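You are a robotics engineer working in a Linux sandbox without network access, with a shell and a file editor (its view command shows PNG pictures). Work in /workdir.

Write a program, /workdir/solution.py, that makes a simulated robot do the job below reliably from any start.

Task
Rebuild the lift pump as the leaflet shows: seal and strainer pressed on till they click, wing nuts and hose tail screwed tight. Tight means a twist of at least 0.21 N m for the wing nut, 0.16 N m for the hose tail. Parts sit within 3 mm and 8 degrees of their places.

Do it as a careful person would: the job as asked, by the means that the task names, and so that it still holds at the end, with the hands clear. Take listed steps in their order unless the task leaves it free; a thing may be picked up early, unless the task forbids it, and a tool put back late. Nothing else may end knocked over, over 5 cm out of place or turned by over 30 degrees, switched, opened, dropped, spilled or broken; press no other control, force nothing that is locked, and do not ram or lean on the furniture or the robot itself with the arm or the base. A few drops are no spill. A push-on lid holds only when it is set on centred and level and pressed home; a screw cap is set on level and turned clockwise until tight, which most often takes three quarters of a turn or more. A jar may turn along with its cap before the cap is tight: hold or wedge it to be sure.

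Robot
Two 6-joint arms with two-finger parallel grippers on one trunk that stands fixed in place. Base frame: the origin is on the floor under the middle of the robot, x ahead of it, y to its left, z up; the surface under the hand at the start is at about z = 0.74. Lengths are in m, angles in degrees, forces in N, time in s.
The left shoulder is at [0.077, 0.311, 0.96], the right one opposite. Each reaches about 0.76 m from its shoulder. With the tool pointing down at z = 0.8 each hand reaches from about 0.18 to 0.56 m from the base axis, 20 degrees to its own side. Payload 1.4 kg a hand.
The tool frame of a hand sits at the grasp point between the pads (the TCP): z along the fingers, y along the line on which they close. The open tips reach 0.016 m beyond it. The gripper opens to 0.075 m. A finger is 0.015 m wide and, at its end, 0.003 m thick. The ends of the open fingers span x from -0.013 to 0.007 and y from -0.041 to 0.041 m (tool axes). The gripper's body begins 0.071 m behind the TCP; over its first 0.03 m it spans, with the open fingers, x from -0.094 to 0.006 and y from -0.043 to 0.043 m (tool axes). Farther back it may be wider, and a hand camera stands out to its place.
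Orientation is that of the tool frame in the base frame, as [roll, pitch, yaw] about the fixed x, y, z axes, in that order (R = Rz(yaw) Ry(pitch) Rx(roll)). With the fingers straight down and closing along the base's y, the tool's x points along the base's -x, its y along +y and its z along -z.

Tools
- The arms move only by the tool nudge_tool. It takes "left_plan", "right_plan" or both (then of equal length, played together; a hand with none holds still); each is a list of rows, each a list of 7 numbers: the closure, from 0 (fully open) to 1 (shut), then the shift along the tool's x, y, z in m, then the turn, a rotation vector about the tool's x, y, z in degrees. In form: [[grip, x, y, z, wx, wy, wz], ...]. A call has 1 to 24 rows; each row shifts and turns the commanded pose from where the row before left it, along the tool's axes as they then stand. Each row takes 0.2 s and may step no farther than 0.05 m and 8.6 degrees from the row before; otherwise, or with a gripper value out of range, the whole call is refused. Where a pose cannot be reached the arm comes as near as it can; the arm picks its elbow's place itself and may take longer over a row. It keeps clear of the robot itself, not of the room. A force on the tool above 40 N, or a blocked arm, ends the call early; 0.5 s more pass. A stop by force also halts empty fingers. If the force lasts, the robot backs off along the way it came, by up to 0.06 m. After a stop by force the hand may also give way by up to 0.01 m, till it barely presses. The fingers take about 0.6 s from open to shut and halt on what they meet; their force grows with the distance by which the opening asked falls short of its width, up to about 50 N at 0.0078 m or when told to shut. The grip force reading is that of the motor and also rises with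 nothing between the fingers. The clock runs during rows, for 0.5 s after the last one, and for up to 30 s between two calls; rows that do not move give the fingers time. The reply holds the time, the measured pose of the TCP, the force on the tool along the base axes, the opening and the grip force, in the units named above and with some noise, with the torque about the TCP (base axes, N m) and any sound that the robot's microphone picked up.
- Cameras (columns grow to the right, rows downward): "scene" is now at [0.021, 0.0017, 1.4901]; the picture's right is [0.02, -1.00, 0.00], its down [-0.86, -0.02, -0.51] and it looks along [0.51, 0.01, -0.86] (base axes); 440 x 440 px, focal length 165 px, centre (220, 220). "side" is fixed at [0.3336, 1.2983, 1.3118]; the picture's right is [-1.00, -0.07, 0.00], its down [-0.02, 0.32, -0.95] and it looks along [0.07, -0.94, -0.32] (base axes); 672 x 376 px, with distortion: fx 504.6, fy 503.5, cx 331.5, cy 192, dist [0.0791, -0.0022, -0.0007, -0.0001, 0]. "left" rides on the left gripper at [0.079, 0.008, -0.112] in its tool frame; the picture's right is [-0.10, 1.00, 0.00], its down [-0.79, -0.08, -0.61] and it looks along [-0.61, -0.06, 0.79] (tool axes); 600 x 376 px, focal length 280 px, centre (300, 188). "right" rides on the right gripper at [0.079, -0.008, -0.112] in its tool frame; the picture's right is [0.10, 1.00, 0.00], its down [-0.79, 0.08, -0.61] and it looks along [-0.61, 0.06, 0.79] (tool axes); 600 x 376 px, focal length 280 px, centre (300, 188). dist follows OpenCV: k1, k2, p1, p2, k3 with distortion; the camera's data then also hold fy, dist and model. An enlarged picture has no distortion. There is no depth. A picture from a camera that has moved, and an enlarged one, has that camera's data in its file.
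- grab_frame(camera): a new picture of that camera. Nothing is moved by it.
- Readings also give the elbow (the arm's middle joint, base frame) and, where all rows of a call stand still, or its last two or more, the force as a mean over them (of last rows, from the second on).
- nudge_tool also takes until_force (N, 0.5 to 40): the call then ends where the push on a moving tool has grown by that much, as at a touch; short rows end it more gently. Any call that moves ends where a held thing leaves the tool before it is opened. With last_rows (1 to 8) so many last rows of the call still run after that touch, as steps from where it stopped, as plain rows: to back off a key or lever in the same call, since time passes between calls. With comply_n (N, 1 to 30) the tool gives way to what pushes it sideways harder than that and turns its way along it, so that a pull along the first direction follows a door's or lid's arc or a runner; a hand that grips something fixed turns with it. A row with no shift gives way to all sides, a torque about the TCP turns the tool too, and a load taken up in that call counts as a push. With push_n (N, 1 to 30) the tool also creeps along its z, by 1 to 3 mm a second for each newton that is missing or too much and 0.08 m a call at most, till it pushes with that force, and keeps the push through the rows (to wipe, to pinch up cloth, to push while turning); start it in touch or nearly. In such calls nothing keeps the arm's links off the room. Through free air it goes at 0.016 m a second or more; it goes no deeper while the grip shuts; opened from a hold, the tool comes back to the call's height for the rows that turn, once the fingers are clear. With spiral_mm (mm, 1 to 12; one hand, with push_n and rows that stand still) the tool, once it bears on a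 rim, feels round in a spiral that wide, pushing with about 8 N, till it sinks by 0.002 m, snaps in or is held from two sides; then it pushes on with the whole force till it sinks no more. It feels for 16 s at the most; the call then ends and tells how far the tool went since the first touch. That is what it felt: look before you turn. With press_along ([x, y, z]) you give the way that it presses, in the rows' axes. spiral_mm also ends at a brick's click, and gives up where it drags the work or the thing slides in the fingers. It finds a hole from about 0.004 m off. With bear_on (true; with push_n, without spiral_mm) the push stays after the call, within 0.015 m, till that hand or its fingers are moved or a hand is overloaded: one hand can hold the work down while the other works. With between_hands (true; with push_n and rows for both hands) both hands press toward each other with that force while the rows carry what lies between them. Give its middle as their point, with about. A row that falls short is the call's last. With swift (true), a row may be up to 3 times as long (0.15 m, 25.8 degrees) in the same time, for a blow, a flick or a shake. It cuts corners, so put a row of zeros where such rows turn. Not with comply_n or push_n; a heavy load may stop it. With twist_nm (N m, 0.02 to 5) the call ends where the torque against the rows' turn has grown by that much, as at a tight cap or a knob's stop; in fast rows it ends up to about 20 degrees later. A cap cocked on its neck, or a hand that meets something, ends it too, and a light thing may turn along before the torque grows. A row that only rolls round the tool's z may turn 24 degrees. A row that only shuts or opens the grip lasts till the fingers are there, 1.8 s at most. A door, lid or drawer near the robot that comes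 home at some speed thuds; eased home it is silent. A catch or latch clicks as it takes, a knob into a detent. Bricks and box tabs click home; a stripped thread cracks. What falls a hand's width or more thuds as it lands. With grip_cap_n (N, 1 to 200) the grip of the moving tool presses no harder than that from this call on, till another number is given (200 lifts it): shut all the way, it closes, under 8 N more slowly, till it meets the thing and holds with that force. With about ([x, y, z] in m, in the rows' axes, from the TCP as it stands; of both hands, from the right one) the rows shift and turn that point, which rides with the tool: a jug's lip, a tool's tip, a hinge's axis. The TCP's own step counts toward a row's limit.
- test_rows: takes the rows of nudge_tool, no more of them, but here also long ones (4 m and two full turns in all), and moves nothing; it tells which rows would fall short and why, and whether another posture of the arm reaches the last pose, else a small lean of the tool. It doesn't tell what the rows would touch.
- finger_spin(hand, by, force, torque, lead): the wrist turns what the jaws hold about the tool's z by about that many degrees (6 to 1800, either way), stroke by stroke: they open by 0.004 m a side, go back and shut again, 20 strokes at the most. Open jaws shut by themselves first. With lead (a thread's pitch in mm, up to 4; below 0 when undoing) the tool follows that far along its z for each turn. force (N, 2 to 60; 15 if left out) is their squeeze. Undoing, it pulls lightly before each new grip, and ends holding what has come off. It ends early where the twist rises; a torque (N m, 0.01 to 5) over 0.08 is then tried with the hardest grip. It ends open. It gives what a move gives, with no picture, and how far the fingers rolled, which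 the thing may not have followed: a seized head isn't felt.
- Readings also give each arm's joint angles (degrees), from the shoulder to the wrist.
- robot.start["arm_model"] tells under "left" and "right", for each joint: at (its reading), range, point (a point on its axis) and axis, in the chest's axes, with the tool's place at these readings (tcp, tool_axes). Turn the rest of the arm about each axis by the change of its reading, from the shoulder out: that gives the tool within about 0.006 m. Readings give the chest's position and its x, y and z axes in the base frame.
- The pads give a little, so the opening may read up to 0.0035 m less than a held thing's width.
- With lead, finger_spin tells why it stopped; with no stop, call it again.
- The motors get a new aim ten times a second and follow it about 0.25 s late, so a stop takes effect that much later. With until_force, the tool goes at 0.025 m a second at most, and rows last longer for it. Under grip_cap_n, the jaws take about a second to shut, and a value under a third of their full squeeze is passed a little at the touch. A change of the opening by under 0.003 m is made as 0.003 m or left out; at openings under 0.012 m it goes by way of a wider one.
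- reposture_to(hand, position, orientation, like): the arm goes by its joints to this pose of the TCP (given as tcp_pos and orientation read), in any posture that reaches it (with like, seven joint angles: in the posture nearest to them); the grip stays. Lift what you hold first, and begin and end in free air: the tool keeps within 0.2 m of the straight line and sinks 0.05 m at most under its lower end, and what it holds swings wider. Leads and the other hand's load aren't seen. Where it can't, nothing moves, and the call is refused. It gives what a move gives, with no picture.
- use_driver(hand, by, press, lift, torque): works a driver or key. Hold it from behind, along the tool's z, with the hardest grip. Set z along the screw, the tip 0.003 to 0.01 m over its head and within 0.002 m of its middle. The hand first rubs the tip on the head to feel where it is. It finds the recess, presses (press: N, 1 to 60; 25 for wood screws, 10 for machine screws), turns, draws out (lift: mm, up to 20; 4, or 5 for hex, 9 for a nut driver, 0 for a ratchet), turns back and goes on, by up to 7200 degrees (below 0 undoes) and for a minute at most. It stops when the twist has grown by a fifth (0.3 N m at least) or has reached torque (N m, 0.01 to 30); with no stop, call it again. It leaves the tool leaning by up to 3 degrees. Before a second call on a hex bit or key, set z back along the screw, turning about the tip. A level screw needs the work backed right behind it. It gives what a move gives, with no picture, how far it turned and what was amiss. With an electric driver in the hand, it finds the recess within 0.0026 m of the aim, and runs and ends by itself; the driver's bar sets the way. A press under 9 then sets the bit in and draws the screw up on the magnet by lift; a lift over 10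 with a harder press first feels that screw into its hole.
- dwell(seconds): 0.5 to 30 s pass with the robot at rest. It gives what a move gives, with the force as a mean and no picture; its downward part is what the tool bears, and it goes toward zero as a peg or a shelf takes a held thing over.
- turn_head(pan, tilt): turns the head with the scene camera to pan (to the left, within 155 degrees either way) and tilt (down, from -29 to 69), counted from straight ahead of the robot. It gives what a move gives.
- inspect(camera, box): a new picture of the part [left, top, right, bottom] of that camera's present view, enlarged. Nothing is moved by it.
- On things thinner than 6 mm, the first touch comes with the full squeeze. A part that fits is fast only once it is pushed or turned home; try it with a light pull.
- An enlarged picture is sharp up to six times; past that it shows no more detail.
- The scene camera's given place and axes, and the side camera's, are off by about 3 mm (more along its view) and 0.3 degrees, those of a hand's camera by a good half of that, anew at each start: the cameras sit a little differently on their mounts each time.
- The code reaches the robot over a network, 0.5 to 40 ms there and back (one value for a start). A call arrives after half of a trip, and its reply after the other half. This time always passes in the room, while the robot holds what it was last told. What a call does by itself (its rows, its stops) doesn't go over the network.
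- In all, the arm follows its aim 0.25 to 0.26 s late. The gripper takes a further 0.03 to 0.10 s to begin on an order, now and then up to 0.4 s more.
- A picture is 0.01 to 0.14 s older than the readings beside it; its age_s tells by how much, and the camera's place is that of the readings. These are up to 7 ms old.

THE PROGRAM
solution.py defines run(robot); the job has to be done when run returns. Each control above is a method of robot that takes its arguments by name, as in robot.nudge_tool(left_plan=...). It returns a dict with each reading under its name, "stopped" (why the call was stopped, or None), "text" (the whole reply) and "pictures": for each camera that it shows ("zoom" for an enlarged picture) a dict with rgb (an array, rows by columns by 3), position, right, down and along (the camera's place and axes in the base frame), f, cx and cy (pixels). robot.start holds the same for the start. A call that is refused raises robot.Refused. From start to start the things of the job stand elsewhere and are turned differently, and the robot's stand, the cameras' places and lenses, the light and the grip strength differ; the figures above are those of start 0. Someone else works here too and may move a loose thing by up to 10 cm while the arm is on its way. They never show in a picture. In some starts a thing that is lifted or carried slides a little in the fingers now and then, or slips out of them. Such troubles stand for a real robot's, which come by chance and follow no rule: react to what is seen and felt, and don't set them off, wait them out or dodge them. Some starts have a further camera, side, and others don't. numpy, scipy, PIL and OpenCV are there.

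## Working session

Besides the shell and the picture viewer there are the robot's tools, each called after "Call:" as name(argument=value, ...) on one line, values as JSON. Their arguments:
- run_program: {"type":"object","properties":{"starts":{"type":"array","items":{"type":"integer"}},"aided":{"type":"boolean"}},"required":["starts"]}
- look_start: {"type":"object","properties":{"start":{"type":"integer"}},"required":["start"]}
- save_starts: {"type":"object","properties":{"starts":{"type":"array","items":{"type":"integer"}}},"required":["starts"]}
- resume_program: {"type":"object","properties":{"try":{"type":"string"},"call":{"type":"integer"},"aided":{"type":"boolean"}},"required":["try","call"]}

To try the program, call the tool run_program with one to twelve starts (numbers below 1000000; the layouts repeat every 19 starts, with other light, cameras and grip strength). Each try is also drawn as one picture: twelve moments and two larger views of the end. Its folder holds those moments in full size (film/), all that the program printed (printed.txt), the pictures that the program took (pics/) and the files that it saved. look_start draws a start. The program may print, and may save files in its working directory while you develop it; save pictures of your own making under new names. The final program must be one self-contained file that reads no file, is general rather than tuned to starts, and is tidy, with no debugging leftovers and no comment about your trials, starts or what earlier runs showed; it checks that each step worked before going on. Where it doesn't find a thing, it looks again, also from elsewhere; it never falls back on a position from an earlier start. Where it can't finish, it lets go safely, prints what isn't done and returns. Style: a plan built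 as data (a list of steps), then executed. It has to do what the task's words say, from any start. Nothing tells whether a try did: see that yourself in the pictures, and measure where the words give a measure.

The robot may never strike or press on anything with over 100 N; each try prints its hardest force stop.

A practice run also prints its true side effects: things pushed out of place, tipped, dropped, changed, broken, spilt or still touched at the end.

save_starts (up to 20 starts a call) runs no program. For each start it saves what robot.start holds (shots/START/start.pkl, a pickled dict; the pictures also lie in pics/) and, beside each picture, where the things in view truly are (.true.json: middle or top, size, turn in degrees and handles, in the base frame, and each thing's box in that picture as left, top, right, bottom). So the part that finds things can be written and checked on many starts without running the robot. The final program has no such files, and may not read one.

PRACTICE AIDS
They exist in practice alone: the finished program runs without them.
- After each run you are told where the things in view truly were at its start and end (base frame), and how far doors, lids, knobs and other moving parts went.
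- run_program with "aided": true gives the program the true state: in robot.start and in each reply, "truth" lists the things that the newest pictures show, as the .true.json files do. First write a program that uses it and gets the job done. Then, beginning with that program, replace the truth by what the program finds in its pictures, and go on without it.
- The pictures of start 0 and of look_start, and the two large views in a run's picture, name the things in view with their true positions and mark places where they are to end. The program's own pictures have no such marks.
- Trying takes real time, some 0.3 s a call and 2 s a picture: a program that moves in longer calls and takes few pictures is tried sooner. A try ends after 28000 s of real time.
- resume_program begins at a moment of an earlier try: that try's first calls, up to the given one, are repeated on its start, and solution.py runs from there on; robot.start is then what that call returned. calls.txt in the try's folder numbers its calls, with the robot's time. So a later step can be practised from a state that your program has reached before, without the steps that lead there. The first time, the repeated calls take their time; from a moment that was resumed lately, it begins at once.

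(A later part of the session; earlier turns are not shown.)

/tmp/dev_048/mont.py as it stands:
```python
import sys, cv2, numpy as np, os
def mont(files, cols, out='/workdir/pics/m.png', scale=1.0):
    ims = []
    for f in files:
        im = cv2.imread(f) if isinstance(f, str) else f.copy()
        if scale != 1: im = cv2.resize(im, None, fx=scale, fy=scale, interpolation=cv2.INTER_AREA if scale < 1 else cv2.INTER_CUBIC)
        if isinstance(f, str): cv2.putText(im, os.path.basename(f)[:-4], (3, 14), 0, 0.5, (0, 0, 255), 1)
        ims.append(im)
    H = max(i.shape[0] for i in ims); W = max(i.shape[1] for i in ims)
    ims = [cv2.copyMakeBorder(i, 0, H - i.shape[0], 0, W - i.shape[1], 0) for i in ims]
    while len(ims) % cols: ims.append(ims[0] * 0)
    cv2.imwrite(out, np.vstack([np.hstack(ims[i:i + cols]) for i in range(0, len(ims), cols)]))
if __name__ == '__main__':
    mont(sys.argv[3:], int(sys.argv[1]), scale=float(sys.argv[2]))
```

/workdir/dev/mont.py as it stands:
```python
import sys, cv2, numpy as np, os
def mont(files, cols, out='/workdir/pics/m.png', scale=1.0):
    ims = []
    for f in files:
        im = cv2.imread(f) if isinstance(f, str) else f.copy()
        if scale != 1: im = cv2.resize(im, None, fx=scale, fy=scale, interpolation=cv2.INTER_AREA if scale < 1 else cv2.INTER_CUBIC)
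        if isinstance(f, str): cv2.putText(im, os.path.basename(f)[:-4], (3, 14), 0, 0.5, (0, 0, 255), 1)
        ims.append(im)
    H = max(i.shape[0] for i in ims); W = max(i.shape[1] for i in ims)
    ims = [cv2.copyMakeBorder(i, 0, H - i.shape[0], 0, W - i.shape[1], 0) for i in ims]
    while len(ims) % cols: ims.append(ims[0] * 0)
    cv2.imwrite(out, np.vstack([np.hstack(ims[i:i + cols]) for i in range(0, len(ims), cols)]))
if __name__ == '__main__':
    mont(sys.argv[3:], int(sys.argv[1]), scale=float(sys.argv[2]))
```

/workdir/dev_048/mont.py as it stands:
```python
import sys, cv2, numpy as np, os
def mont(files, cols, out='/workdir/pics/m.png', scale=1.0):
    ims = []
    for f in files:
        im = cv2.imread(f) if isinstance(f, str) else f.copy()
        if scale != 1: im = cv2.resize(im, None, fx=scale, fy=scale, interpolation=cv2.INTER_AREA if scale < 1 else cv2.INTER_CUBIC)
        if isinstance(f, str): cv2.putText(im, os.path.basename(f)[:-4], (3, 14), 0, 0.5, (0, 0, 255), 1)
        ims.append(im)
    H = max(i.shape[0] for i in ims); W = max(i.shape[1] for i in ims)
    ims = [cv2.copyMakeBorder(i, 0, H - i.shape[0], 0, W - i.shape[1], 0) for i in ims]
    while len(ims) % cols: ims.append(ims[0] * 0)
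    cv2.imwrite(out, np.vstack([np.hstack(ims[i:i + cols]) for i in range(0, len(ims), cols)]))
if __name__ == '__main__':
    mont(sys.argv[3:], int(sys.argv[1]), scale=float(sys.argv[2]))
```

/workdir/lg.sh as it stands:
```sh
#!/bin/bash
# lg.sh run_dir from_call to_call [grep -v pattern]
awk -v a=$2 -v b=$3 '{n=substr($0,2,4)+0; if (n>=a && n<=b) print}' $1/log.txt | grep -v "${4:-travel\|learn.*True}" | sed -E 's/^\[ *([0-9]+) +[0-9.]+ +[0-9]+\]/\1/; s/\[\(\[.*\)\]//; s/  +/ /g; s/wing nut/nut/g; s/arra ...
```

```bash
cd /workdir; W=220 ./lg.sh runs/052_start147 118 256 | cut -c1-230 | head -150
```

```text
118 on seat impeller True 0.43 [-0.22 0.11 -0.4 0.01 -0.52 -0.35] 3] yaw -22 tilt 30 side -0 [] o018
118 STEP 2 gasket again 0
118 LOCATE gasket
123 sight True gasket mid [535.2 143. 764. ] tilt 0 yaw -0 moved [ 0.16 -0.23 -0.24 0.21 0.02 0.12] ['0.73/0.77/0.91', '0.73/0.77/0.91'] [] o019
123 choose ('left', 'p [493.4 167.1 776.9] yaw -30 tilt 20 side 0', 'w 16/32', ([ 0. , 0. , 12.5]), 'direct', '', 'c3 2.1s')
126 sight True gasket mid [535.4 142.9 763.9] tilt 0 yaw -0 moved [ 0.26 -0.08 -0.03 -0.07 -0.05 -0.05] ['0.73/0.68/0.81'] o020
126 choose ('left', 'p [493.6 167.1 776.8] yaw -30 tilt 20 side 0', 'w 16/32', ([ 0. , 0. , 12.5]), 'direct', '', 'c3 0.4s')
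126 TAKE gasket mid [535.4 142.9 763.9] tilt 0 yaw -0
129 sight True gasket mid [535.3 142.8 764. ] tilt 0 yaw -0 moved [-0.11 -0.11 0.07 -0.01 0.04 -0.01] ['0.69/0.58/0.69'] o021
130 grip left 0.0 -> 13.0
132 held True gasket 0.67 [-0.79 -0.19 -0.61 0.11 -0.35 0.15] open 13.0 world gasket mid [534.7 143.1 802.2] tilt 0 yaw -120 [] o022
132 PUT ON
133 <nudge_tool {}> stopped in row 5 (left hand): the held thing left the tool; the commanded pose is now the measured one
133 !! run Stopped stopped in row 5 (left hand): the held thing left the tool; the commanded pose is now the measured one 
133 RECOVER
137 STEP 2 gasket again 1
137 LOCATE gasket
146 SURVEY board [499.52 -32.02 754. ] -0.1 leaflet [673. -62.] 3 o023
146 cover mid [ 547.6 -181.6 769. ] tilt 0 yaw -0
146 gasket mid [560.3 43.9 761.9] tilt 7 yaw 74
146 strainer mid [603. 41.1 765.7] tilt 1 yaw 5
146 hose tail mid [430.8 301.5 757.8] tilt 0 yaw -6
146 poppet mid [609.5 199.4 773. ] tilt 1 yaw -2
146 nut mid [ 403. -364.4 746.1] tilt 118 yaw -175
146 nut mid [614.4 -31.6 761.5] tilt 87 yaw -139
146 nut mid [ 407.9 -275.7 760.6] tilt 90 yaw 108
146 runners-up [('strainer', ([ 357., -285., 765.])), ('hose tail', ([413., 208., 771.]))]
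151 sight False gasket mid [560.3 43.9 761.9] tilt 7 yaw 74 moved [0. 0. 0. 0. 0. 0.] ['0.20/0.29/0.17', '0.17/0.16/0.16'] [] o024
160 sight True gasket mid [553.8 43.2 765.7] tilt 12 yaw 61 moved [ -8.08 -8.85 0.4 -2.54 -3.64 -15.03] ['0.37/0.41/0.34', '0.37/0.42/0.35'] [] o025
160 choose ('left', 'p [550.1 93. 771.9] yaw -69 tilt 31 side 4', 'w 16/32', ([ 0. , 0. , 13.5]), 'direct', '', 'c8 0.4s')
163 sight True gasket mid [554. 44.8 767.2] tilt 13 yaw 62 moved [ 0.3 1.6 1.6 1.19 -3. 1.87] ['0.24/0.48/0.21'] o026
163 choose ('left', 'p [547.8 96.3 771.9] yaw -67 tilt 31 side 8', 'w 16/32', ([-3. , 0. , 12.5]), 'direct', '', 'c7 0.2s')
163 TAKE gasket mid [554. 44.8 767.2] tilt 13 yaw 62
166 sight False gasket mid [554. 44.8 767.2] tilt 13 yaw 62 moved [0. 0. 0. 0. 0. 0.] ['0.19/0.42/0.10'] o027
168 grip left 0.0 -> 0.0
168 !! take Trouble the fingers missed the gasket 
168 RECOVER
172 STEP 2 gasket again 2
172 LOCATE gasket
176 sight True gasket mid [560.6 44.3 767.1] tilt 14 yaw 65 moved [ 6.51 -0.64 -0.18 -4.34 2.34 2.94] ['0.62/0.54/0.60', '0.26/0.43/0.35'] [] o028
176 choose ('left', 'p [552.5 93.8 770.6] yaw -64 tilt 34 side 4', 'w 16/32', ([ 0. , 0. , 13.5]), 'direct', '', 'c12 1.3s')
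179 sight True gasket mid [560.7 44.1 767.8] tilt 17 yaw 65 moved [ 0.26 -0.23 0.78 -1.28 -2.6 0.19] ['0.55/0.56/0.49'] o029
179 choose ('left', 'p [594.1 32.9 792. ] yaw -44 tilt 47 side -0', 'w 16/32', ([ 3, 0, 13]), 'direct', '', 'c11 0.2s')
182 sight False gasket mid [560.7 44.1 767.8] tilt 17 yaw 65 moved [0. 0. 0. 0. 0. 0.] ['0.00/0.00/-1.00'] o030
183 sight False gasket mid [560.7 44.1 767.8] tilt 17 yaw 65 moved [0. 0. 0. 0. 0. 0.] ['0.00/0.00/-1.00', '0.26/0.15/0.18'] [] o031
183 !! carry_out Trouble the gasket is not where it was 
183 RECOVER
186 STEP 2 gasket again 3
186 LOCATE gasket
190 sight True gasket mid [560.6 44. 766.7] tilt 14 yaw 65 moved [-0.25 -0.02 -1.15 1.36 3.19 -0.24] ['0.60/0.56/0.59', '0.27/0.44/0.35'] [] o032
190 choose ('left', 'p [554.3 91.2 771.7] yaw -83 tilt 32 side 7', 'w 16/32', ([ 3, 0, 13]), 'direct', '', 'c12 1.7s')
194 sight True gasket mid [560.7 43.9 768. ] tilt 17 yaw 65 moved [ 0.21 -0.18 1.3 -1.46 -3.12 0.38] ['0.52/0.57/0.46'] o033
194 choose ('left', 'p [552.5 92.8 770.2] yaw -63 tilt 46 side 5', 'w 16/32', ([ 3, 0, 13]), 'direct', '', 'c13 0.4s')
197 sight True gasket mid [560.3 43.9 768. ] tilt 17 yaw 65 moved [-0.44 0.06 0.07 0.16 0.06 -0.27] ['0.56/0.56/0.49'] o034
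197 choose ('left', 'p [552.3 92.9 770.4] yaw -63 tilt 46 side 5', 'w 16/32', ([ 3, 0, 13]), 'direct', '', 'c12 0.2s')
197 TAKE gasket mid [560.3 43.9 768. ] tilt 17 yaw 65
200 sight True gasket mid [560.4 43.5 768.8] tilt 17 yaw 65 moved [ 0.13 -0.4 0.73 -0.12 -0.12 -0.09] ['0.53/0.34/0.38'] o035
202 grip left 0.0 -> 14.7
203 <nudge_tool {}> stopped in row 4 (left hand): the held thing left the tool; the commanded pose is now the measured one
203 !! run Stopped stopped in row 4 (left hand): the held thing left the tool; the commanded pose is now the measured one 
203 RECOVER
207 STEP 2 gasket again 4
207 LOCATE gasket
216 SURVEY board [499.52 -32.02 754. ] -0.1 leaflet [673. -62.] 3 o036
216 cover mid [ 547.6 -181.6 769.1] tilt 0 yaw -0
216 gasket mid [569.4 44.9 762.1] tilt 8 yaw 72
216 strainer mid [606.9 44. 765.5] tilt 1 yaw -0
216 hose tail mid [430.8 301.5 757.8] tilt 0 yaw -7
216 poppet mid [609.4 199.4 773. ] tilt 1 yaw -3
216 nut mid [ 403.1 -364.4 746.1] tilt 118 yaw -175
216 nut mid [614.9 -31.3 760.8] tilt 93 yaw -141
216 nut mid [ 408. -275.6 760.6] tilt 91 yaw 109
216 runners-up [('strainer', ([ 357., -295., 764.])), ('hose tail', ([352., 87., 760.])), ('hose tail', ([413., 208., 771.]))]
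220 sight True gasket mid [562.4 44.4 766.9] tilt 14 yaw 72 moved [-6.87 -0.65 4.91 -3.5 -5.57 -0.17] ['0.36/0.45/0.33', '0.30/0.44/0.30'] [] o037
220 choose ('left', 'p [548.9 92.7 770.5] yaw -57 tilt 34 side 4', 'w 16/32', ([ 0. , 0. , 13.5]), 'direct', '', 'c14 1.2s')
223 sight False gasket mid [562.4 44.4 766.9] tilt 14 yaw 72 moved [0. 0. 0. 0. 0. 0.] ['0.19/0.37/0.13'] o038
224 sight True gasket mid [564.7 41.5 768.1] tilt 18 yaw 71 moved [ 2.38 -3.02 1.17 -4.24 -1.45 0.09] ['0.28/0.41/0.19', '0.12/0.29/0.14'] [] o039
224 choose ('left', 'p [599.6 35.4 791.9] yaw -38 tilt 48 side -4', 'w 16/32', ([ 3, 0, 13]), 'direct', '', 'c15 0.4s')
227 sight False gasket mid [564.7 41.5 768.1] tilt 18 yaw 71 moved [0. 0. 0. 0. 0. 0.] ['0.00/0.00/-1.00'] o040
228 sight False gasket mid [564.7 41.5 768.1] tilt 18 yaw 71 moved [0. 0. 0. 0. 0. 0.] ['0.00/0.00/-1.00', '0.26/0.19/0.17'] [] o041
228 !! carry_out Trouble the gasket is not where it was 
228 RECOVER
231 STEP 2 gasket again 5
231 LOCATE gasket
235 sight True gasket mid [562.3 44.4 767.9] tilt 15 yaw 72 moved [-2.44 3.01 -0.23 3.84 0.42 0.14] ['0.35/0.45/0.32', '0.25/0.47/0.31'] [] o042
235 choose ('left', 'p [548.5 92.7 770.8] yaw -57 tilt 35 side 4', 'w 16/32', ([ 0. , 0. , 13.5]), 'direct', '', 'c15 1.9s')
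238 sight True gasket mid [562.1 44.6 769.6] tilt 19 yaw 70 moved [-0.11 0.11 1.8 -2.34 -2.38 -1.17] ['0.35/0.46/0.26'] o043
238 choose ('left', 'p [595.1 34.8 794.9] yaw -0 tilt 44 side -13', 'w 16/32', ([ 3, 0, 13]), 'direct', '', 'c16 0.5s')
241 sight False gasket mid [562.1 44.6 769.6] tilt 19 yaw 70 moved [0. 0. 0. 0. 0. 0.] ['0.00/0.00/-1.00'] o044
242 sight False gasket mid [562.1 44.6 769.6] tilt 19 yaw 70 moved [0. 0. 0. 0. 0. 0.] ['0.00/0.00/-1.00', '0.20/0.27/0.16'] [] o045
242 !! carry_out Trouble the gasket is not where it was 
242 RECOVER
245 STEP 2 gasket again 6
245 LOCATE gasket
249 sight True gasket mid [562.5 44.1 762.7] tilt 1 yaw 60 moved [ -0.01 -0.01 -7.05 14.83 12.67 -11.38] ['0.37/0.47/0.33', '0.23/0.48/0.33'] [] o046
249 choose ('left', 'p [560.3 94.6 775.4] yaw -70 tilt 19 side 0', 'w 16/32', ([-3. , 0. , 12.5]), 'direct', '', 'c11 0.9s')
252 sight False gasket mid [562.5 44.1 762.7] tilt 1 yaw 60 moved [0. 0. 0. 0. 0. 0.] ['0.16/0.23/0.16'] o047
253 sight False gasket mid [562.5 44.1 762.7] tilt 1 yaw 60 moved [0. 0. 0. 0. 0. 0.] ['0.16/0.22/0.17', '0.16/0.22/0.18'] [] o048
253 !! carry_out Trouble the gasket is not where it was 
253 RECOVER
256 STEP 2 gasket again 7
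256 LOCATE gasket
```

```bash
cd /workdir; R=runs/052_start147; python3 dev/mont.py 4 0.6 $R/o024*.jpg $R/o025*.jpg $R/o028*.jpg $R/o030*.jpg $R/o031*.jpg $R/o035*.jpg $R/o037*.jpg $R/o038*.jpg $R/o039*.jpg $R/o041*.jpg $R/o046*.jpg $R/o048*.jpg; cat dev/plan.py
```

```text
# ---------------------------------------------------------------- the bench, and ways to move things on it

HOVER = 45.0
DETOUR = 12.0
TURNING_ELBOWS = (64, 61, 58, 54)


class Thing:
    """A part at a pose: on the bench, or (with its grasp) in the frame of the tool that holds it."""

    def __init__(self, part, T, grasp=None):
        self.part, self.T, self.grasp = part, T, grasp

    @property
    def middle(self):
        return apply(self.T, self.part.middle)

    @property
    def height(self):
        """Of its foot over the board."""
        return self.T[2, 3] - BOARD_TOP

    @property
    def crown(self):
        """Some points just over it."""
        P = apply(self.T, self.part.points)
        return P[P[:, 2] > P[:, 2].min() + 2][::len(P) // 25 + 1] + 2 * EZ


def relief(reach):
    """Charts round the board's middle, a mm to the cell: the height of the ground, and how far it is flat."""
    P = grid(range(-reach, reach + 1), range(-reach, reach + 1), [0])[:, :, 0]
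    height = np.full(P.shape[:2], TABLE_TOP)
    for solid in BOARD.solids + POSTS.solids + PUMP.solids[:5]:
        corners = solid.edges(1e4 * EX, 2.0)[0]
        (left, front, _), (right, back, top) = corners.min(0) - 1, corners.max(0)
        near = (P[..., 0] >= left) & (P[..., 0] <= right + 1) & (P[..., 1] >= front) & (P[..., 1] <= back + 1)
        near[near] = solid.distance(P[near] + (top - 0.1) * EZ) < 0
        height[near] = np.maximum(height[near], BOARD_TOP + top)
    return height, ndimage.distance_transform_edt(ndimage.maximum_filter(height, 3) == height)


class Bench:
    """Where the kit, the leaflet, the robot's stand, the parts and the clutter are."""

    CELL = 5
    MAP = grid(range(130, 801, CELL), range(-480, 481, CELL), [TABLE_TOP])[:, :, 0]
    HEIGHT, FLAT = relief(360)

    def __init__(self, board):
        self.board, self.leaflet, self.loose, self.built, self.mishaps = board, None, [], [], []
        self.stand, self.table_tint = np.eye(4), np.zeros(2)
        self.table, self.open_ground = np.ones(self.MAP.shape[:2]), np.full(self.MAP.shape[:2], 999.0)

    def map_table(self, picture):
        """Find the table's front edge, and the clutter: whatever large thing hides the table, kit and leaflet apart."""
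        P = self.MAP.reshape(-1, 3)
        tint = picture.tint(picture.sample(picture.project(self.MAP)))
        kit = picture.hidden(P - EZ, [(KIT, self.board), (LEAFLET, self.leaflet)]).reshape(tint.shape[:2])
        beside = ndimage.distance_transform_edt(~kit) * self.CELL
        self.table_tint = np.median(tint[(beside > 15) & (beside < 50)], 0)
        clear = (beside < 12) | (norm(tint - self.table_tint) < 0.13)
        table = np.maximum.accumulate(ndimage.binary_opening(clear, iterations=2), axis=0)
        covered = ndimage.binary_closing(np.pad(table & ~clear, 3, 'edge'))[3:-3, 3:-3]
        core = ndimage.distance_transform_edt(covered) * self.CELL > 42
        if core.any():
            away, nearest = ndimage.distance_transform_edt(~core, return_indices=True)
            alike = norm(tint - ndimage.median_filter(tint, (9, 9, 1))[tuple(nearest)]) < 0.2
            clutter = ndimage.binary_dilation(covered & (away * self.CELL < 47), iterations=8, mask=covered & alike)
            self.open_ground = (ndimage.distance_transform_edt(~clutter) - ndimage.distance_transform_edt(clutter)) * self.CELL
        unseen = picture.hidden(P, self.scenery()[:1]).reshape(table.shape).any(1).sum() + 3
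        table[:unseen] = table[unseen]
        self.table = ndimage.median_filter(table.astype(float), (1, 21))

    def look_up(self, chart, P, **options):
        return ndimage.map_coordinates(chart, (P - self.MAP[0, 0])[:, :2].T / self.CELL, order=1, **options)

    def on_table(self, P):
        return self.look_up(self.table, P) > 0.5

    def from_clutter(self, P):
        """How far the places under the points P are from the foot of the clutter."""
        return self.look_up(self.open_ground, P, mode='nearest')

    def from_stand(self, P):
        return STAND.distance(P - self.stand[:3, 3]) - 2

    def scenery(self):
        """The shapes, with their poses, that stand in the way of a view, the pump apart."""
        return [(STAND, shifted(self.stand, 4 * EX)), (LEAFLET, self.leaflet), *[(thing.part.shape, thing.T) for thing in self.built]]

    def unseen(self, P, eye):
        """Which of the points P cannot be seen from eye."""
        return np.any([shape.hides(P, eye, at) for shape, at in [(KIT, self.board), *self.scenery()]], 0)

    def move_board(self, board):
        for thing in self.built:
            thing.T = board @ inv(self.board) @ thing.T
        self.board = board

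    def ground(self, P, chart=HEIGHT):
        """Height of the table, the board or what is fixed on it (or what else is charted), under the points P."""
        cells = apply(inv(self.board), np.atleast_2d(P))[:, :2].T + len(chart) // 2
        return ndimage.map_coordinates(chart, cells, order=0, mode='nearest')

    def is_flat(self, P, radius):
        return self.ground(P, self.FLAT) > radius

    def gaps(self, P, r=0.0, things=()):
        """The gaps between balls of radius r at P and the table, the kit or the things."""
        gaps = P[:, 2] - TABLE_TOP
        low = P[:, 2] - r < BOARD_TOP + 35
        shapes = [(BOARD, self.board, low), (POSTS, self.board, low),
                  (PUMP, self.board, norm(P - apply(self.board, 40 * EZ)) - r < 115)]
        shapes += [(thing.part.shape, thing.T, norm(P - thing.middle) - r < thing.part.radius + 25) for thing in things]
        for shape, at, near in shapes:
            if near.any():
                gaps[near] = np.minimum(gaps[near], shape.distance(apply(inv(at), P[near])))
        return gaps - r

    def clearance(self, arm, balls, T, but=None):
        """The least gap between balls on the arm's tool at T and anything else; clutter is taken to rise like a steep heap.

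        The robot shuns its own stand by the joints' readings, so that gap is also reckoned by them.
        """
        P, r = apply(T, balls[:, :3]), balls[:, 3]
        stand = (self.from_stand(P) - r).min()
        if stand < 30 and np.isfinite(q := arm.rough_joints(T)).all():
            stand = min(stand, (STAND.distance(apply(arm.chain.forward(q), balls[:, :3])) - r).min() - 6)
        clutter = 0.55 * (P[:, 2] - TABLE_TOP) + 0.84 * self.from_clutter(P)
        turret = norm(P[:, :2] - arm.chain.base[:2, 3]) - 65
        leaflet = LEAFLET.distance(apply(inv(self.leaflet), P)) - r - 5
        leaflet[(leaflet < 0) & (P[:, 2] < TABLE_TOP + 50)] /= 9  # at need the fingertips may brush its foot
        things = [thing for thing in self.loose + self.built if thing is not but]
        return min(stand, leaflet.min(), (np.minimum(clutter, turret) - r - 5).min(), self.gaps(P, r, things).min())

    def route(self, arm, goal, balls):
        """Joint angles from where the arm is to goal: lifted at the shoulder, and kept off the stand, as far as is needed."""
        ends = [(T[:3, 3], self.clearance(arm, balls, T)) for T in (arm.tool(), arm.tool(goal))]

        def exits(q):
            out = arm.rough_joints(shifted(arm.tool(q), (30, 0, 15)))
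            return [q, out] if arm.tool(q)[0, 3] < 290 and arm.chain.leeway(out) > 0 else [q]

        def spare(path):
            """The least gap along the path, counted from the one wanted; and the least gap itself."""
            poses = [arm.tool(q) for a, b in zip([arm.q, *path], path) for q in np.linspace(a, b, int(norm(b - a) / 5) + 2)[1:]]
            gaps = np.array([self.clearance(arm, balls, T) for T in poses])
            wanted = [min(22, *[room + 0.25 * norm(T[:3, 3] - end) for end, room in ends]) for T in poses]
            return (gaps - wanted).min(), gaps.min()

        tried = []
        for lift, first, last in itertools.product(np.outer((0, 3, 6, 10, 15, 21, 28), np.eye(6)[1]), exits(arm.q), exits(goal)):
            corners = [arm.q, first, first - lift, last - lift, last, goal]
            path = [b for a, b in zip(corners, corners[1:]) if (a != b).any()] or [goal]
            tried.append((spare(path), path))
            if tried[-1][0][0] > -2:
                return path
        (_, least), path = max(tried, key=lambda way: sum(way[0]))
        if least < min(0, *[room for _, room in ends]) - 8:
            raise Trouble('no free way for the arm')
        return path

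    def bad_luck(self, T):
        """How often things went wrong at tool poses like these."""
        return sum(np.exp(-(norm(T[..., :3, 3] - bad[:3, 3]) / 60) ** 2 - (turn_between(T, bad) / 25) ** 2) for bad in self.mishaps)

    def effort(self, arm, T):
        """How awkward tool poses are for the arm; infinite where out of reach."""
        q = arm.rough_joints(T)
        leeway = np.minimum(arm.chain.leeway(q), arm.chain.leeway(arm.rough_joints(pose(HOVER * EZ) @ T)))
        tilt = tool_tilt(T)
        cost = (((tilt - 15) / 22) ** 2 + (T[..., 2, 1] / 0.15) ** 2 + (np.maximum(0, 20 - leeway) / 8) ** 2
                + (q[..., 5] / 70) ** 2 + ((q[..., 4] - 90) / 40) ** 2 + 4 * self.bad_luck(T))
        return np.where((leeway > 4) & (np.abs(T[..., 2, 1]) < 0.6) & (tilt > -45) & (tilt < 80), cost, np.inf)

    def free_places(self, radius):
        """The roomier flat spots to set down a thing of that radius, and by how much each falls short of ample room."""
        P = grid(range(250, 521, 20), range(-300, 301, 20), [0]).reshape(-1, 3)
        P[:, 2] = self.ground(P)
        P = P[self.on_table(P - (radius + 50) * EX)]
        room = np.min([self.ground(P, self.FLAT) - 8, self.from_clutter(P) - 60, LEAFLET.distance(apply(inv(self.leaflet), P)) - 70,
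                       *[norm((P - thing.middle)[:, :2]) - thing.part.radius - 25
                         for thing in [*self.loose, Thing(COVER, self.board)]]], 0)
        roomy = room >= min(radius, max(np.sort(room)[-40], 0.45 * radius))
        return P[roomy], np.maximum(radius - room[roomy], 0)


def tool_tilt(T):
    return np.degrees(np.arctan2(-T[..., 2, 0], -T[..., 2, 2]))


def turn_between(T, other):
    return np.degrees(np.arccos(np.clip(((T[..., :3, :3] * other[:3, :3]).sum((-1, -2)) - 1) / 2, -1, 1)))


def plainly_blocked(bench, T):
    """For an array of tool poses: whether the hand is in the table, or its body in the robot's stand."""
    blocked = (T[..., 2, :3] @ HAND_CORNERS.T).min(-1) + T[..., 2, 3] < TABLE_TOP - 1
    for *centre, r in hand_balls(0)[hand_balls(0)[:, 3] >= 10]:
        blocked |= bench.from_stand((T @ [*centre, 1]).reshape(-1, 4)[:, :3]).reshape(blocked.shape) < r - 1
    return blocked


def cheapest(costs, count=400):
    """Indices of the finite costs, from the lowest up."""
    order = np.argsort(costs, axis=None)[:count]
    return [np.unravel_index(k, costs.shape) for k in order if np.isfinite(costs.flat[k])]


def release_opening(grasp):
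    return grasp.width + 7


ROUND = np.array([spin(a) for a in range(0, 360, 15)])
SET_DOWN_TILTS = np.arange(-35, 66, 5)
Move = collections.namedtuple('Move', 'arm grasp start opening direct cost')


def set_down_costs(part, G):
    """For each of the tool poses G in the part's frame: what it costs to set the part down at each tool tilt."""
    ups = np.array([tool_pose((0, 0, 0), 0, tilt)[2, :3] for tilt in SET_DOWN_TILTS])
    up = np.einsum('gij,tj->gti', G[:, :3, :3], ups)
    room = (up * G[:, None, :3, 3]).sum(-1) + (ups @ HAND_CORNERS.T).min(-1) - (up @ part.points[::3].T).min(-1)
    return np.where(room > -1, part.upset(up) + 0.5 * np.maximum(0, 3 - room) ** 2, np.inf)


def grasp_table(part, grasps):
    """The grasps, their poses, and for each what it costs to set the part down and take it anew."""
    G = np.array([grasp.T for grasp in grasps])
    return grasps, G, DETOUR + (set_down_costs(part, G) + ((SET_DOWN_TILTS - 15) / 22) ** 2).min(1)


@functools.lru_cache(None)
def exact_grasps(part):
    return grasp_table(part, [grasp for grasp in part.grasps if grasp.fits()])


def rough_grasps(thing):
    """Pinches from any side, good enough to carry a thing out of a tight spot."""
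    grasps, P = [], apply(thing.T, thing.part.points)
    for yaw in range(0, 360, 12):
        extent = P @ polar(1, yaw + 90)
        a, b = P[extent > extent.max() - 1].mean(0), P[extent < extent.min() + 1].mean(0)
        width, contact = min(round(np.ptp(extent)), 59), 0.4 * (a - b) @ thing.T[:3, :3]
        grasps += [Grasp(thing.part, inv(thing.T) @ tool_pose((a + b) / 2, yaw, tilt), width, contact, *spot)
                   for tilt in (-30, -20, -10, -5, 0, 10, 20, 35, 50) for spot in PAD_SPOTS[1:]]
    return grasp_table(thing.part, grasps)


def choose(bench, arms, goal, screwed, thing, near=None, rough=False, tries=4000):
    """The easiest Move, if any: take thing so that it fits on goal, and turns there if screwed, or to set it down better."""
    part = thing.part
    grasps, G, detour = rough_grasps(thing) if rough else exact_grasps(part)
    starts = thing.T @ part.spins[:1 if rough else None, None] @ G
    ends = goal @ (ROUND if screwed else part.spins)[:, None] @ G
    margins = np.array([grasp.margin for grasp in grasps])
    take = np.array([bench.effort(arm, starts) for arm in arms]) + (8 - margins) ** 2 / 9 + 2 * np.maximum(2.5 - margins, 0) ** 2
    askew = np.abs(np.array([grasp.contact for grasp in grasps]) @ thing.T[2, :3])
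    take += askew * ((tool_tilt(starts) - 7) / 33) ** 4
    take[:, plainly_blocked(bench, pose(EZ) @ starts)] = np.inf
    if near:
        take += turn_between(starts, near.start) / 20 + np.array([6 * (arm is not near.arm) for arm in arms])[:, None, None]
    put = np.array([bench.effort(arm, ends) for arm in arms]) + (np.inf if rough else 0)
    if screwed:
        put[:, np.abs(tool_tilt(ends) - 28) > 25] = np.inf
        put[np.array([arm.rough_joints(ends)[..., 2] for arm in arms]) < TURNING_ELBOWS[-1]] = np.inf
        narrow, wide = (ndimage.maximum_filter1d(put, count, axis=1, mode='wrap') for count in (5, 7))
        put = (put + np.minimum(wide, narrow + 8)) / 2
    openings, crown = {}, thing.crown

    def cramp(arm, T, opening):
        room = bench.clearance(arm, hand_balls(opening), T, thing)
        return np.inf if room < -1 else 1.5 * max(0, 2.5 - room) ** 2

    def weigh(costs, key, T, width, spares):
        """Once for each pose, choose the fingers' opening and add what lack of room or of sight costs; whether nothing was added."""
        if key in openings:
            return True
        arm = arms[key[1]]
        least = cost = cramp(arm, T, width + 2)
        for spare in spares if np.isfinite(least) else ():
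            wide = max(least, cramp(arm, T, width + spare)) + (spares[0] - spare) ** 2 / 20
            if key not in openings or wide < cost:
                openings[key], cost = width + spare, wide
            if cost == least:
                break
        if costs is take and np.isfinite(cost):
            cost += 6 * bench.unseen(crown, (shifted(T, HOVER * EZ) @ arm.lens)[:3, 3]).mean()
        costs[key[1:]] += cost
        return not cost

    for _ in range(tries):
        total = take + np.minimum(put.min(1), detour)[:, None]
        a, s, g = np.unravel_index(total.argmin(), total.shape)
        grasp, e = grasps[g], put[a, :, g].argmin()
        direct = put[a, e, g] < detour[g]
        if not np.isfinite(total[a, s, g]):
            return None
        if (weigh(take, ('take', a, s, g), shifted(starts[s, g], 3 * EZ), grasp.width, (16, 10, 6))
                and (not direct or weigh(put, ('put', a, e, g), ends[e, g], grasp.width, (7,)))):
            return Move(arms[a], grasp, starts[s, g], openings['take', a, s, g], direct, total[a, s, g])


def next_move(*situation, **options):
    """What choose() gives, or a rough Move where that is much easier."""
    move = choose(*situation, **options)
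    if move is None or move.cost > 40:
        rough = choose(*situation, rough=True, **options)
        if rough and (move is None or rough.cost + 5 < move.cost):
            return rough
    return move


def set_down_pose(bench, arm, outlook):
    """A tool pose at which what the arm holds can be let go on a free spot, so that the next Move, outlook(thing), is easy."""
    held = arm.held
    places, shortfall = bench.free_places(held.part.radius)
    ahead = bearing(np.array([380, 0, 0]) - arm.chain.base[:3, 3])
    unhandy = (norm((places[:, :2] - (370, 0)) / (80, 150)) ** 2 + shortfall / 2)[:, None]
    best, best_pose = np.inf, None
    for yaw in range(-120, 121, 30):
        turns = [tool_pose((0, 0, 0), ahead + yaw, tilt) @ held.T for tilt in SET_DOWN_TILTS]
        T = np.array([held.part.standing(turn[:3, :3]) @ inv(held.T) for turn in turns])
        T = np.array([pose(place) @ T for place in places]).reshape(-1, *T.shape)
        costs = bench.effort(arm, T) + set_down_costs(held.part, inv(held.T)[None])[0] + unhandy
        for k in cheapest(costs, 150):
            if costs[k] > best:
                break
            if (bench.clearance(arm, hand_balls(held.grasp.width + 16), T[k]) > -1
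                    and bench.clearance(arm, hand_balls(FULL_OPENING), shifted(T[k], 20 * EZ)) > 12):
                move = outlook(Thing(held.part, held.part.settled(T[k] @ held.T)))
                total = costs[k] + (move.cost if move else 99)
                if total < best:
                    best, best_pose = total, T[k]
                break
    if best_pose is None:
        raise Trouble('there is no place to set the %s down' % held.part.name)
    return best_pose


def free_turn(bench, arm, seat, hold, opening):
    """The widest range of yaws through which the tool can go at seat @ spin(yaw) @ hold, as (low, high, least elbow angle).

    The elbow is stretched no farther than a quarter turn needs, for a stretched arm strays from its readings.
    """
    yaws = np.arange(-180, 180, 5) + bearing(seat[:3, 3] - arm.chain.base[:3, 3]) - bearing(np.cross((seat @ hold)[:3, 1], EZ))
    T = seat @ np.array([spin(yaw) for yaw in yaws]) @ hold
    q, above = arm.rough_joints(T), arm.rough_joints(pose(30 * EZ) @ T)
    free = (np.minimum(arm.chain.leeway(q), arm.chain.leeway(above)) > 4) & (q[:, 2] > TURNING_ELBOWS[-1])
    for k in np.flatnonzero(free):
        free[k] = bench.clearance(arm, hand_balls(opening), T[k]) > 0.5
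    for elbow in TURNING_ELBOWS:
        runs, _ = ndimage.label(free & (q[:, 2] > elbow))
        widest = yaws[runs == 1 + np.bincount(runs, minlength=2)[1:].argmax()]
        if len(widest) > 18:
            break
    return (widest[0], widest[-1], elbow) if len(widest) else (0.0, 0.0, elbow)
```

View /workdir/pics/m.png

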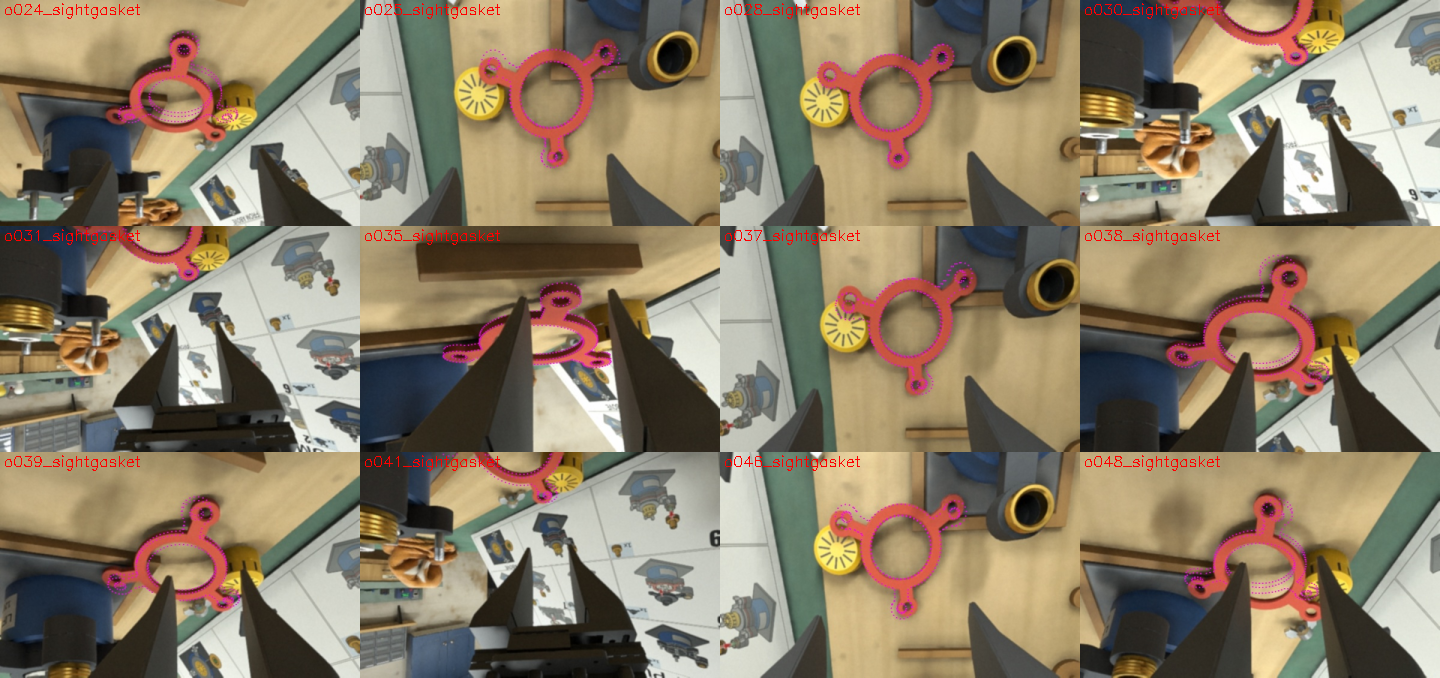

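```bash
cd /workdir; cat dev/harness.py dev/off.py dev/truth.py | cut -c1-220
```

```text
# ======================= development harness (not part of the final program)
import pickle, io, time as _time, sys as _sys, traceback as _tb, base64, zlib
np.set_printoptions(precision=2, suppress=True, linewidth=200)
_LOG = open('log.txt', 'w'); _T0 = _time.time(); _N = [0]; _NOW = [0.0]; _CALLS = [0]; _LAST = {}; _DEPTH = [0]
def log(*a):
    print('[%4d %6.1f %4.0f]' % (_CALLS[0], _NOW[0], _time.time() - _T0), ' ' * _DEPTH[0], *a, file=_LOG); _LOG.flush()
def tl(T): return 'p %s yaw %.0f tilt %.0f side %.0f' % (T[:3, 3].round(1), bearing(np.cross(T[:3, 1], EZ)), tool_tilt(T), np.degrees(np.arcsin(T[2, 1])))
def th(t): return '%s mid %s tilt %.0f yaw %.0f' % (t.part.name, t.middle.round(1), angle_between(t.T[:3, 2], EZ), bearing(t.T[:3, 0]))
def overlay(name, p, items, others=(), extra=None):
    im = np.clip(p.smooth, 0, 255).astype(np.uint8)[:, :, ::-1].copy()
    for k, (shape, T) in enumerate(items):
        P, n = p.outline(shape, T, others, spacing=6)
        for u in p.project(apply(T, P)):
            cv2.circle(im, tuple(np.round(u * 16).astype(int)), 9, [(255, 0, 255), (0, 255, 0), (255, 255, 0), (0, 0, 255)][k % 4], -1, cv2.LINE_AA, 4)
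    _N[0] += 1; fn = 'o%03d_%s' % (_N[0], name.replace(' ', '')); cv2.imwrite(fn + '.jpg', im)
    shot = dict(f=p.shot['f'], cx=p.shot['cx'], cy=p.shot['cy'], jpg=cv2.imencode('.jpg', np.clip(p.shot['rgb'], 0, 255).astype(np.uint8)[:, :, ::-1], [1, 96, cv2.IMWRITE_JPEG_SAMPLING_FACTOR, cv2.IMWRITE_JPEG_SAMPLING_F
    open(fn + '.pkl', 'wb').write(dumps(dict(shot=shot, at=p.at, wood=p.wood, T=[T for _, T in items], extra=extra)))
    return fn
_pi = Picture.__init__
def _pinit(self, shot, at, wood=None):
    _pi(self, shot, at, wood); self.shot = shot
Picture.__init__ = _pinit
class Spy:
    def __init__(self, robot): self._r = robot; self.start = robot.start; self.Refused = robot.Refused; self.truth = robot.start.get('truth')
    def __getattr__(self, name):
        f = getattr(self._r, name)
        def call(**k):
            r = f(**k); _CALLS[0] += 1; _NOW[0] = r.get('time_s', _NOW[0]); self.last = r
            if r.get('truth'): self.truth = r['truth']
            odd = [l for l in r['text'].split('\n') if not l.startswith(('stops so far', 'time_s', 'left_', 'right_', 'chest', 'head', 'left joints', 'right joints'))]
            if name not in ('grab_frame', 'inspect') and odd or r['stopped'] or r.get('heard'):
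                log('   <%s %s> %s' % (name, {a: b for a, b in k.items() if 'plan' not in a and a not in ('position', 'orientation')}, ' | '.join(odd)[:300]))
            return r
        return call
def true_of(robot, part):
    return [((np.array(t['centre']) * 1000).round(0).tolist(), t['yaw'], t['tilt']) for t in robot.truth or [] if NAMES.get(t['name']) is part]
def _keep(name):
    f = globals()[name]
    def g(*a, **k):
        _LAST[name] = r = f(*a, **k); _LAST.setdefault('all' + name, []).append(r); del _LAST['all' + name][:-4]; return r
    globals()[name] = g
for _n in ('fit', 'identify', 'trace', 'overview'): _keep(_n)
def _wrap(cls, name, before=None, after=None):
    f = getattr(cls, name)
    def g(self, *a, **k):
        ctx = before(self, *a, **k) if before else None
        _DEPTH[0] += 1
        try: r = f(self, *a, **k)
        except Exception as e:
            _DEPTH[0] -= 1
            if not getattr(e, 'logged', 0): e.logged = 1; log('!!', name, type(e).__name__, e, '' if isinstance(e, Trouble) else _tb.format_exc())
            raise
        _DEPTH[0] -= 1
        if after: after(self, r, ctx, *a, **k)
        return r
    setattr(cls, name, g)
_wrap(Arm, 'look', None, lambda s, r, c, *a, **k: _LAST.update(pic=r))
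_wrap(Arm, 'learn', lambda s, *a, **k: s.tool(), lambda s, r, c, pics, shape, T, place, others=(), **k: log('learn', s.hand, r, '%.2f n%d' % (_LAST['fit'].share, _LAST['fit'].count), gap(c, s.tool()), 'q3 %.0f' % s.q[2],
_wrap(Arm, 'settle', lambda s, *a, **k: _CALLS[0], lambda s, r, c, T, *a, **k: log('settle', gap(T, s.tool()), 'tries', _CALLS[0] - c))
_wrap(Arm, 'grip', None, lambda s, r, c, o, *a, **k: log('grip', s.hand, '%.1f -> %.1f' % (o, s.opening)) if o < 13 else None)
_wrap(Crew, 'travel', lambda s, arm, T: log('travel', arm.hand, tl(T)))
def _surveyed(s, r, c):
    log('SURVEY board', s.bench.board[:3, 3], '%.1f' % bearing(s.bench.board[:3, 0]), 'leaflet', s.bench.leaflet[:2, 3].round(), '%.0f' % bearing(s.bench.leaflet[:3, 0]), overlay('survey', _LAST['overview'], [(t.part.sha
    for t in s.bench.loose: log('    ', th(t))
    log('    runners-up', [(t.part.name, t.middle.round()) for t in s.runners_up])
_wrap(Crew, 'survey', None, _surveyed)
def _sighted(s, r, c, arm, thing, reach, anyhow=False):
    log('sight', r, th(thing), 'moved', gap(c, thing.T), [('%.2f/%.2f/%.2f' % (x.share, x.overlap, x.score)) for x in _LAST['allidentify'][-1 - anyhow:]], true_of(s.robot, thing.part) if anyhow else '',
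        overlay('sight' + thing.part.name, _LAST['pic'], [(thing.part.shape, thing.T)], s.occluders(arm), dict(bench=s.bench, part=thing.part, T=c, tool=arm.tool(), opening=arm.opening) if anyhow or not r else None))
_wrap(Crew, 'sight', lambda s, arm, thing, *a, **k: thing.T, _sighted)
def _held(s, r, c, arm, *a, **k):
    h = arm.held
    log('held', r, h.part.name, '%.2f' % _LAST['trace'].share, gap(c, h.T), 'open %.1f' % arm.opening, 'world', th(Thing(h.part, arm.tool() @ h.T)), true_of(s.robot, h.part) if a else '', overlay('held' + h.part.name, _L
_wrap(Crew, 'sight_held', lambda s, arm, *a, **k: arm.held.T, _held)
_wrap(Crew, 'locate', lambda s, part: log('LOCATE', part.name))
_choose = next_move
def next_move(*a, **k):
    t = _time.time(); m = _choose(*a, **k)
    log('choose', m and (m.arm.hand, tl(m.start), 'w %.0f/%.0f' % (m.grasp.width, m.opening), m.grasp.spot, 'direct' if m.direct else 'detour', 'rough' * (m.grasp not in m.grasp.part.grasps), 'c%.0f %.1fs' % (m.cost, _ti
_wrap(Job, 'take', lambda s, thing, move: log('TAKE', th(thing)))
_wrap(Job, 'set_down', lambda s, arm: log('SET DOWN'), lambda s, r, c, arm: log('set down', th(s.bench.loose[0])))
_perches = perches
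def perches(bench, picture, part, top, others):
    r = _perches(bench, picture, part, top, others)
    log('PERCHES', [('%.2f' % x.share, th(Thing(part, x.T))) for x in r[:3]], overlay('perch', picture, [(part.shape, x.T) for x in r[:1]], others, dict(bench=bench, part=part, top=top, tool=others[0][1])))
    return r
_wrap(Job, 'check_under', lambda s, arm, step: log('CHECK') if step.over else None)
_wrap(Job, 'start_thread', lambda *a: _LAST.update(pull=1), lambda *a: _LAST.update(pull=0))
_wrap(Arm, 'run', None, lambda s, r, c, *a, **k: log('   thread z %.1f' % (s.tool() @ s.held.T)[2, 3], 'F', s.robot.last[s.hand + '_wrist_force']) if _LAST.get('pull') and s.held else None)
_wrap(Job, 'put_on', lambda s, arm, step: log('PUT ON'))
_wrap(Job, 'feel_in', lambda s, *a: _CALLS[0], lambda s, r, c, arm, T: log('feel_in', r, gap(T, arm.tool())[:3], 'calls', _CALLS[0] - c, 'F', s.robot.last[arm.hand + '_wrist_force']))
_wrap(Job, 'start_thread', None, lambda s, r, c, arm, step, T: log('started', r, tl(T), '->', tl(arm.tool()), 'z %.1f' % ((arm.tool() @ arm.held.T)[2, 3] - BOARD_TOP)))
_wrap(Job, 'find_on_seat', None, lambda s, r, c, arm, step: log('on seat', step.part.name, bool(r), '%.2f' % _LAST['trace'].share, gap(s.seat(step), _LAST['trace'].T), tl(arm.tool())[-26:], [t for t in true_of(s.robot, s
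_wrap(Job, 'press', lambda s, step, thing, most: (log('PRESS', most), _LAST.update(press=1)), lambda s, r, c, *a: (log('pressed', r.heard), _LAST.update(press=0)))
_wrap(Job, 'bear_down', lambda s, *a: _LAST.update(press=1), lambda s, r, c, *a: _LAST.update(press=0))
_wrap(Arm, 'run', None, lambda s, r, c, *a, **k: log('   try', (s.aim - s.q).round(2), 'trim', s.trim.round(2)) if _LAST.get('settling') else None)
_wrap(Arm, 'settle', lambda s, *a, **k: _LAST.update(settling=1), lambda s, *a, **k: _LAST.update(settling=0))
_wrap(Job, 'screw', lambda s, step, thing: log('SCREW'))
_wrap(Job, 'tighten', lambda s, *a: _LAST.update(tight=1), lambda s, r, c, *a: (_LAST.update(tight=0), log('tighten', r)))
_wrap(Arm, 'run', None, lambda s, r, c, *a, **k: log('   lag %.2f twist %.2f open %.1f wring %.2f' % ((s.aim - s.q)[5], s.twist, s.opening, s.wringing())) if _LAST.get('tight') else None)
_wrap(Arm, 'run', None, lambda s, r, c, path, pace=1, *a, **k: log('   F', s.robot.last[s.hand + '_wrist_force'], s.tool()[:3, 3]) if _LAST.get('press') and pace == 0.4 else None)
_wrap(Job, 'recover', lambda s: (_LAST.update(tight=0, press=0, settling=0, pull=0), log('RECOVER')))
_AG = [None, 0]
def _step(s, step):
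    _AG[:] = step, (_AG[1] + 1 if _AG[0] is step else 0); again = _AG[1]
    log('STEP', 10 - len(s.todo), step.part.name, 'again', again); checkpoint(s, '%d_%d' % (10 - len(s.todo), again))
_wrap(Job, 'carry_out', _step)
class _P(pickle.Pickler):
    def persistent_id(self, o):
        if isinstance(o, Spy): return ('robot',)
        if isinstance(o, Part): return ('part', PARTS.index(o))
        if isinstance(o, Step): return ('step', [x is o for x in PLAN].index(True))
        if isinstance(o, type) and globals().get(o.__name__) is o and o.__module__ == Job.__module__: return ('class', o.__name__)
        if isinstance(o, np.ndarray) and o.ndim == 3 and o.size > 3e5: return ('zeros', o.shape)
def dumps(o):
    b = io.BytesIO(); _P(b).dump(o); return b.getvalue()
def checkpoint(job, name):
    open('ck_%s.pkl' % name, 'wb').write(dumps(dict(calls=_CALLS[0], job=job)))
def dev_run(robot, main, seconds):
    dog = watchdog(seconds); robot = Spy(robot)
    try:
        if BLOB:
            st = loads(zlib.decompress(base64.b64decode(BLOB)), robot); _CALLS[0] = st['calls']; job = st['job']
            Job.get_ready = lambda self, again: None
        else: job = Job(robot)
        main(job)
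    except Exception: log(_tb.format_exc()); print(_tb.format_exc()[-600:])
    log('END'); dog.cancel()
# offline helpers
import pickle, sys, json, glob, time, os
sys.path.insert(0, '/workdir/dev')
for _f in ('geo', 'vis', 'kin', 'models', 'arm', 'plan', 'find', 'job', 'truth'):
    if os.path.exists(f'/workdir/dev/{_f}.py'): exec(compile(open(f'/workdir/dev/{_f}.py').read(), f'/workdir/dev/{_f}.py', 'exec'))
from mont import mont
np.set_printoptions(precision=2, suppress=True, linewidth=170)
def draw(p, items, scale=1, others=(), spacing=5):
    im = cv2.resize(np.clip(p.smooth, 0, 255).astype(np.uint8)[:, :, ::-1], None, fx=scale, fy=scale, interpolation=cv2.INTER_CUBIC)
    for k, (shape, T) in enumerate(items):
        P, n = p.outline(shape, T, others, spacing=spacing)
        for u in (p.project(apply(T, P)) + 0.5) * scale - 0.5:
            cv2.circle(im, tuple(np.round(u * 16).astype(int)), 10, [(255, 0, 255), (0, 255, 0), (255, 255, 0), (0, 0, 255)][k % 4], -1, cv2.LINE_AA, 4)
    return im
def all_edges(shape, eye, step):
    return np.vstack([s.edges(eye, step)[0] for s in shape.solids])
def fit_params(make, par, groups, free, sigma=1.0, rounds=(6, 4, 3, 2, 2), verbose=True):
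    """groups: list of dict(pics, T, others, mean, cov). Joint GN on poses and shape parameters."""
    from scipy.spatial import cKDTree
    par = dict(par); p0 = dict(par); m = len(free)
    for reach in rounds:
        shape = make(**par)
        pert = [make(**{**par, k: par[k] + 1e-4}) for k in free]
        H = np.eye(m) / sigma ** 2; g = np.array([p0[k] - par[k] for k in free]) / sigma ** 2
        back = []; ag = 0; n_all = 0
        for G in groups:
            T = G['T']; A = np.zeros((6 + m, 6 + m)); b = np.zeros(6 + m)
            for p in G['pics']:
                P, n = p.outline(shape, T, G.get('others', ()), spacing=4)
                if len(P) < 5: continue
                eye = (inv(T) @ p.at)[:3, 3]; step = max(0.4, 4 * norm(eye) / p.f)
                E0 = all_edges(shape, eye, step); idx = cKDTree(E0).query(P)[1]
                X = apply(T, P); uv = p.project(X); C = p.local(X)
                off, st = p.edges_near(uv, n, reach + 1)
                w = np.tanh(st / 2) ** 2 / (1 + (off / (0.45 * reach)) ** 2) ** 2
                bi = w.argmax(1)[:, None]; miss = np.take_along_axis(off, bi, 1)[:, 0]; w = np.take_along_axis(w, bi, 1)[:, 0]
                gg = (p.f / C[:, 2:] * np.c_[n, -(n * C[:, :2]).sum(1) / C[:, 2]]) @ p.at[:3, :3].T
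                Js = []
                for s in pert:
                    E1 = all_edges(s, eye, step)
                    d = (E1[idx] - P) if len(E1) == len(E0) else E1[cKDTree(E1).query(P)[1]] - P
                    d[norm(d) > 0.01] = 0
                    Js.append(((d @ T[:3, :3].T) * gg).sum(1) / 1e-4)
                J = np.c_[gg, np.radians(np.cross(X - T[:3, 3], gg)), np.array(Js).T]
                A += (J.T * w) @ J; b += (J.T * w) @ miss; ag += w.sum(); n_all += len(w)
            pr = np.linalg.inv(G['cov']) if 'cov' in G else np.eye(6) * 0.01
            A[:6, :6] += pr
            if 'mean' in G: b[:6] += pr @ gap(T, G['mean'])
            Ai = np.linalg.inv(A[:6, :6])
            H += A[6:, 6:] - A[6:, :6] @ Ai @ A[:6, 6:]; g += b[6:] - A[6:, :6] @ Ai @ b[:6]
            back.append((G, Ai, A[:6, 6:], b[:6]))
        d = np.linalg.solve(H, g)
        for k, x in zip(free, d): par[k] += x
        for G, Ai, B, b in back: G['T'] = moved(G['T'], Ai @ (b - B @ d))
    if verbose:
        sd = np.sqrt(np.diag(np.linalg.inv(H)))
        print('share %.3f' % (ag / n_all), ', '.join(f'{k}={par[k]:.2f}' + (f'(±{s:.2f})' if s > 0.1 else '') for k, s in zip(free, sd)))
    return par

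def load_pic(fn):
    d = loads(open(fn, 'rb').read()); d['shot']['rgb'] = cv2.imdecode(d['shot']['jpg'], 1)[:, :, ::-1].copy()
    return Picture(d['shot'], d['at'], d['wood']), d
def sheet(ims, cols, w, h, fn='/workdir/pics/m.png'):
    ims = [cv2.resize(i, (w, h), interpolation=cv2.INTER_AREA) for i in ims]
    ims += [np.zeros_like(ims[0])] * (-len(ims) % cols)
    cv2.imwrite(fn, np.vstack([np.hstack(ims[i:i + cols]) for i in range(0, len(ims), cols)]))
def label(im, text, s=0.9):
    im = np.ascontiguousarray(im); cv2.putText(im, text, (5, 28), cv2.FONT_HERSHEY_SIMPLEX, s, (0, 0, 255), 2); return im

def upright(T): return pose(T[:3, 3], rot_onto(T[:3, 2], EZ) @ T[:3, :3])

NAMES = {'shaft seal': SEAL, 'pump impeller': IMPELLER, 'pump gasket': GASKET, 'pump cover': COVER, 'wing nut': NUT, 'inlet strainer': STRAINER, 'valve poppet': POPPET, 'hose tail': TAIL}
import pickle, io
def loads(b, robot=None):
    class U(pickle.Unpickler):
        def persistent_load(self, p):
            k = p[0]
            return robot if k == 'robot' else PARTS[p[1]] if k == 'part' else PARTS[p[1]].grasps[p[2]] if k == 'grasp' else PLAN[p[1]] if k == 'step' else globals()[p[1]] if k == 'class' else np.zeros(p[1], np.uint8)
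    return U(io.BytesIO(b)).load()
Bench.stand = pose(2 * EX)
```

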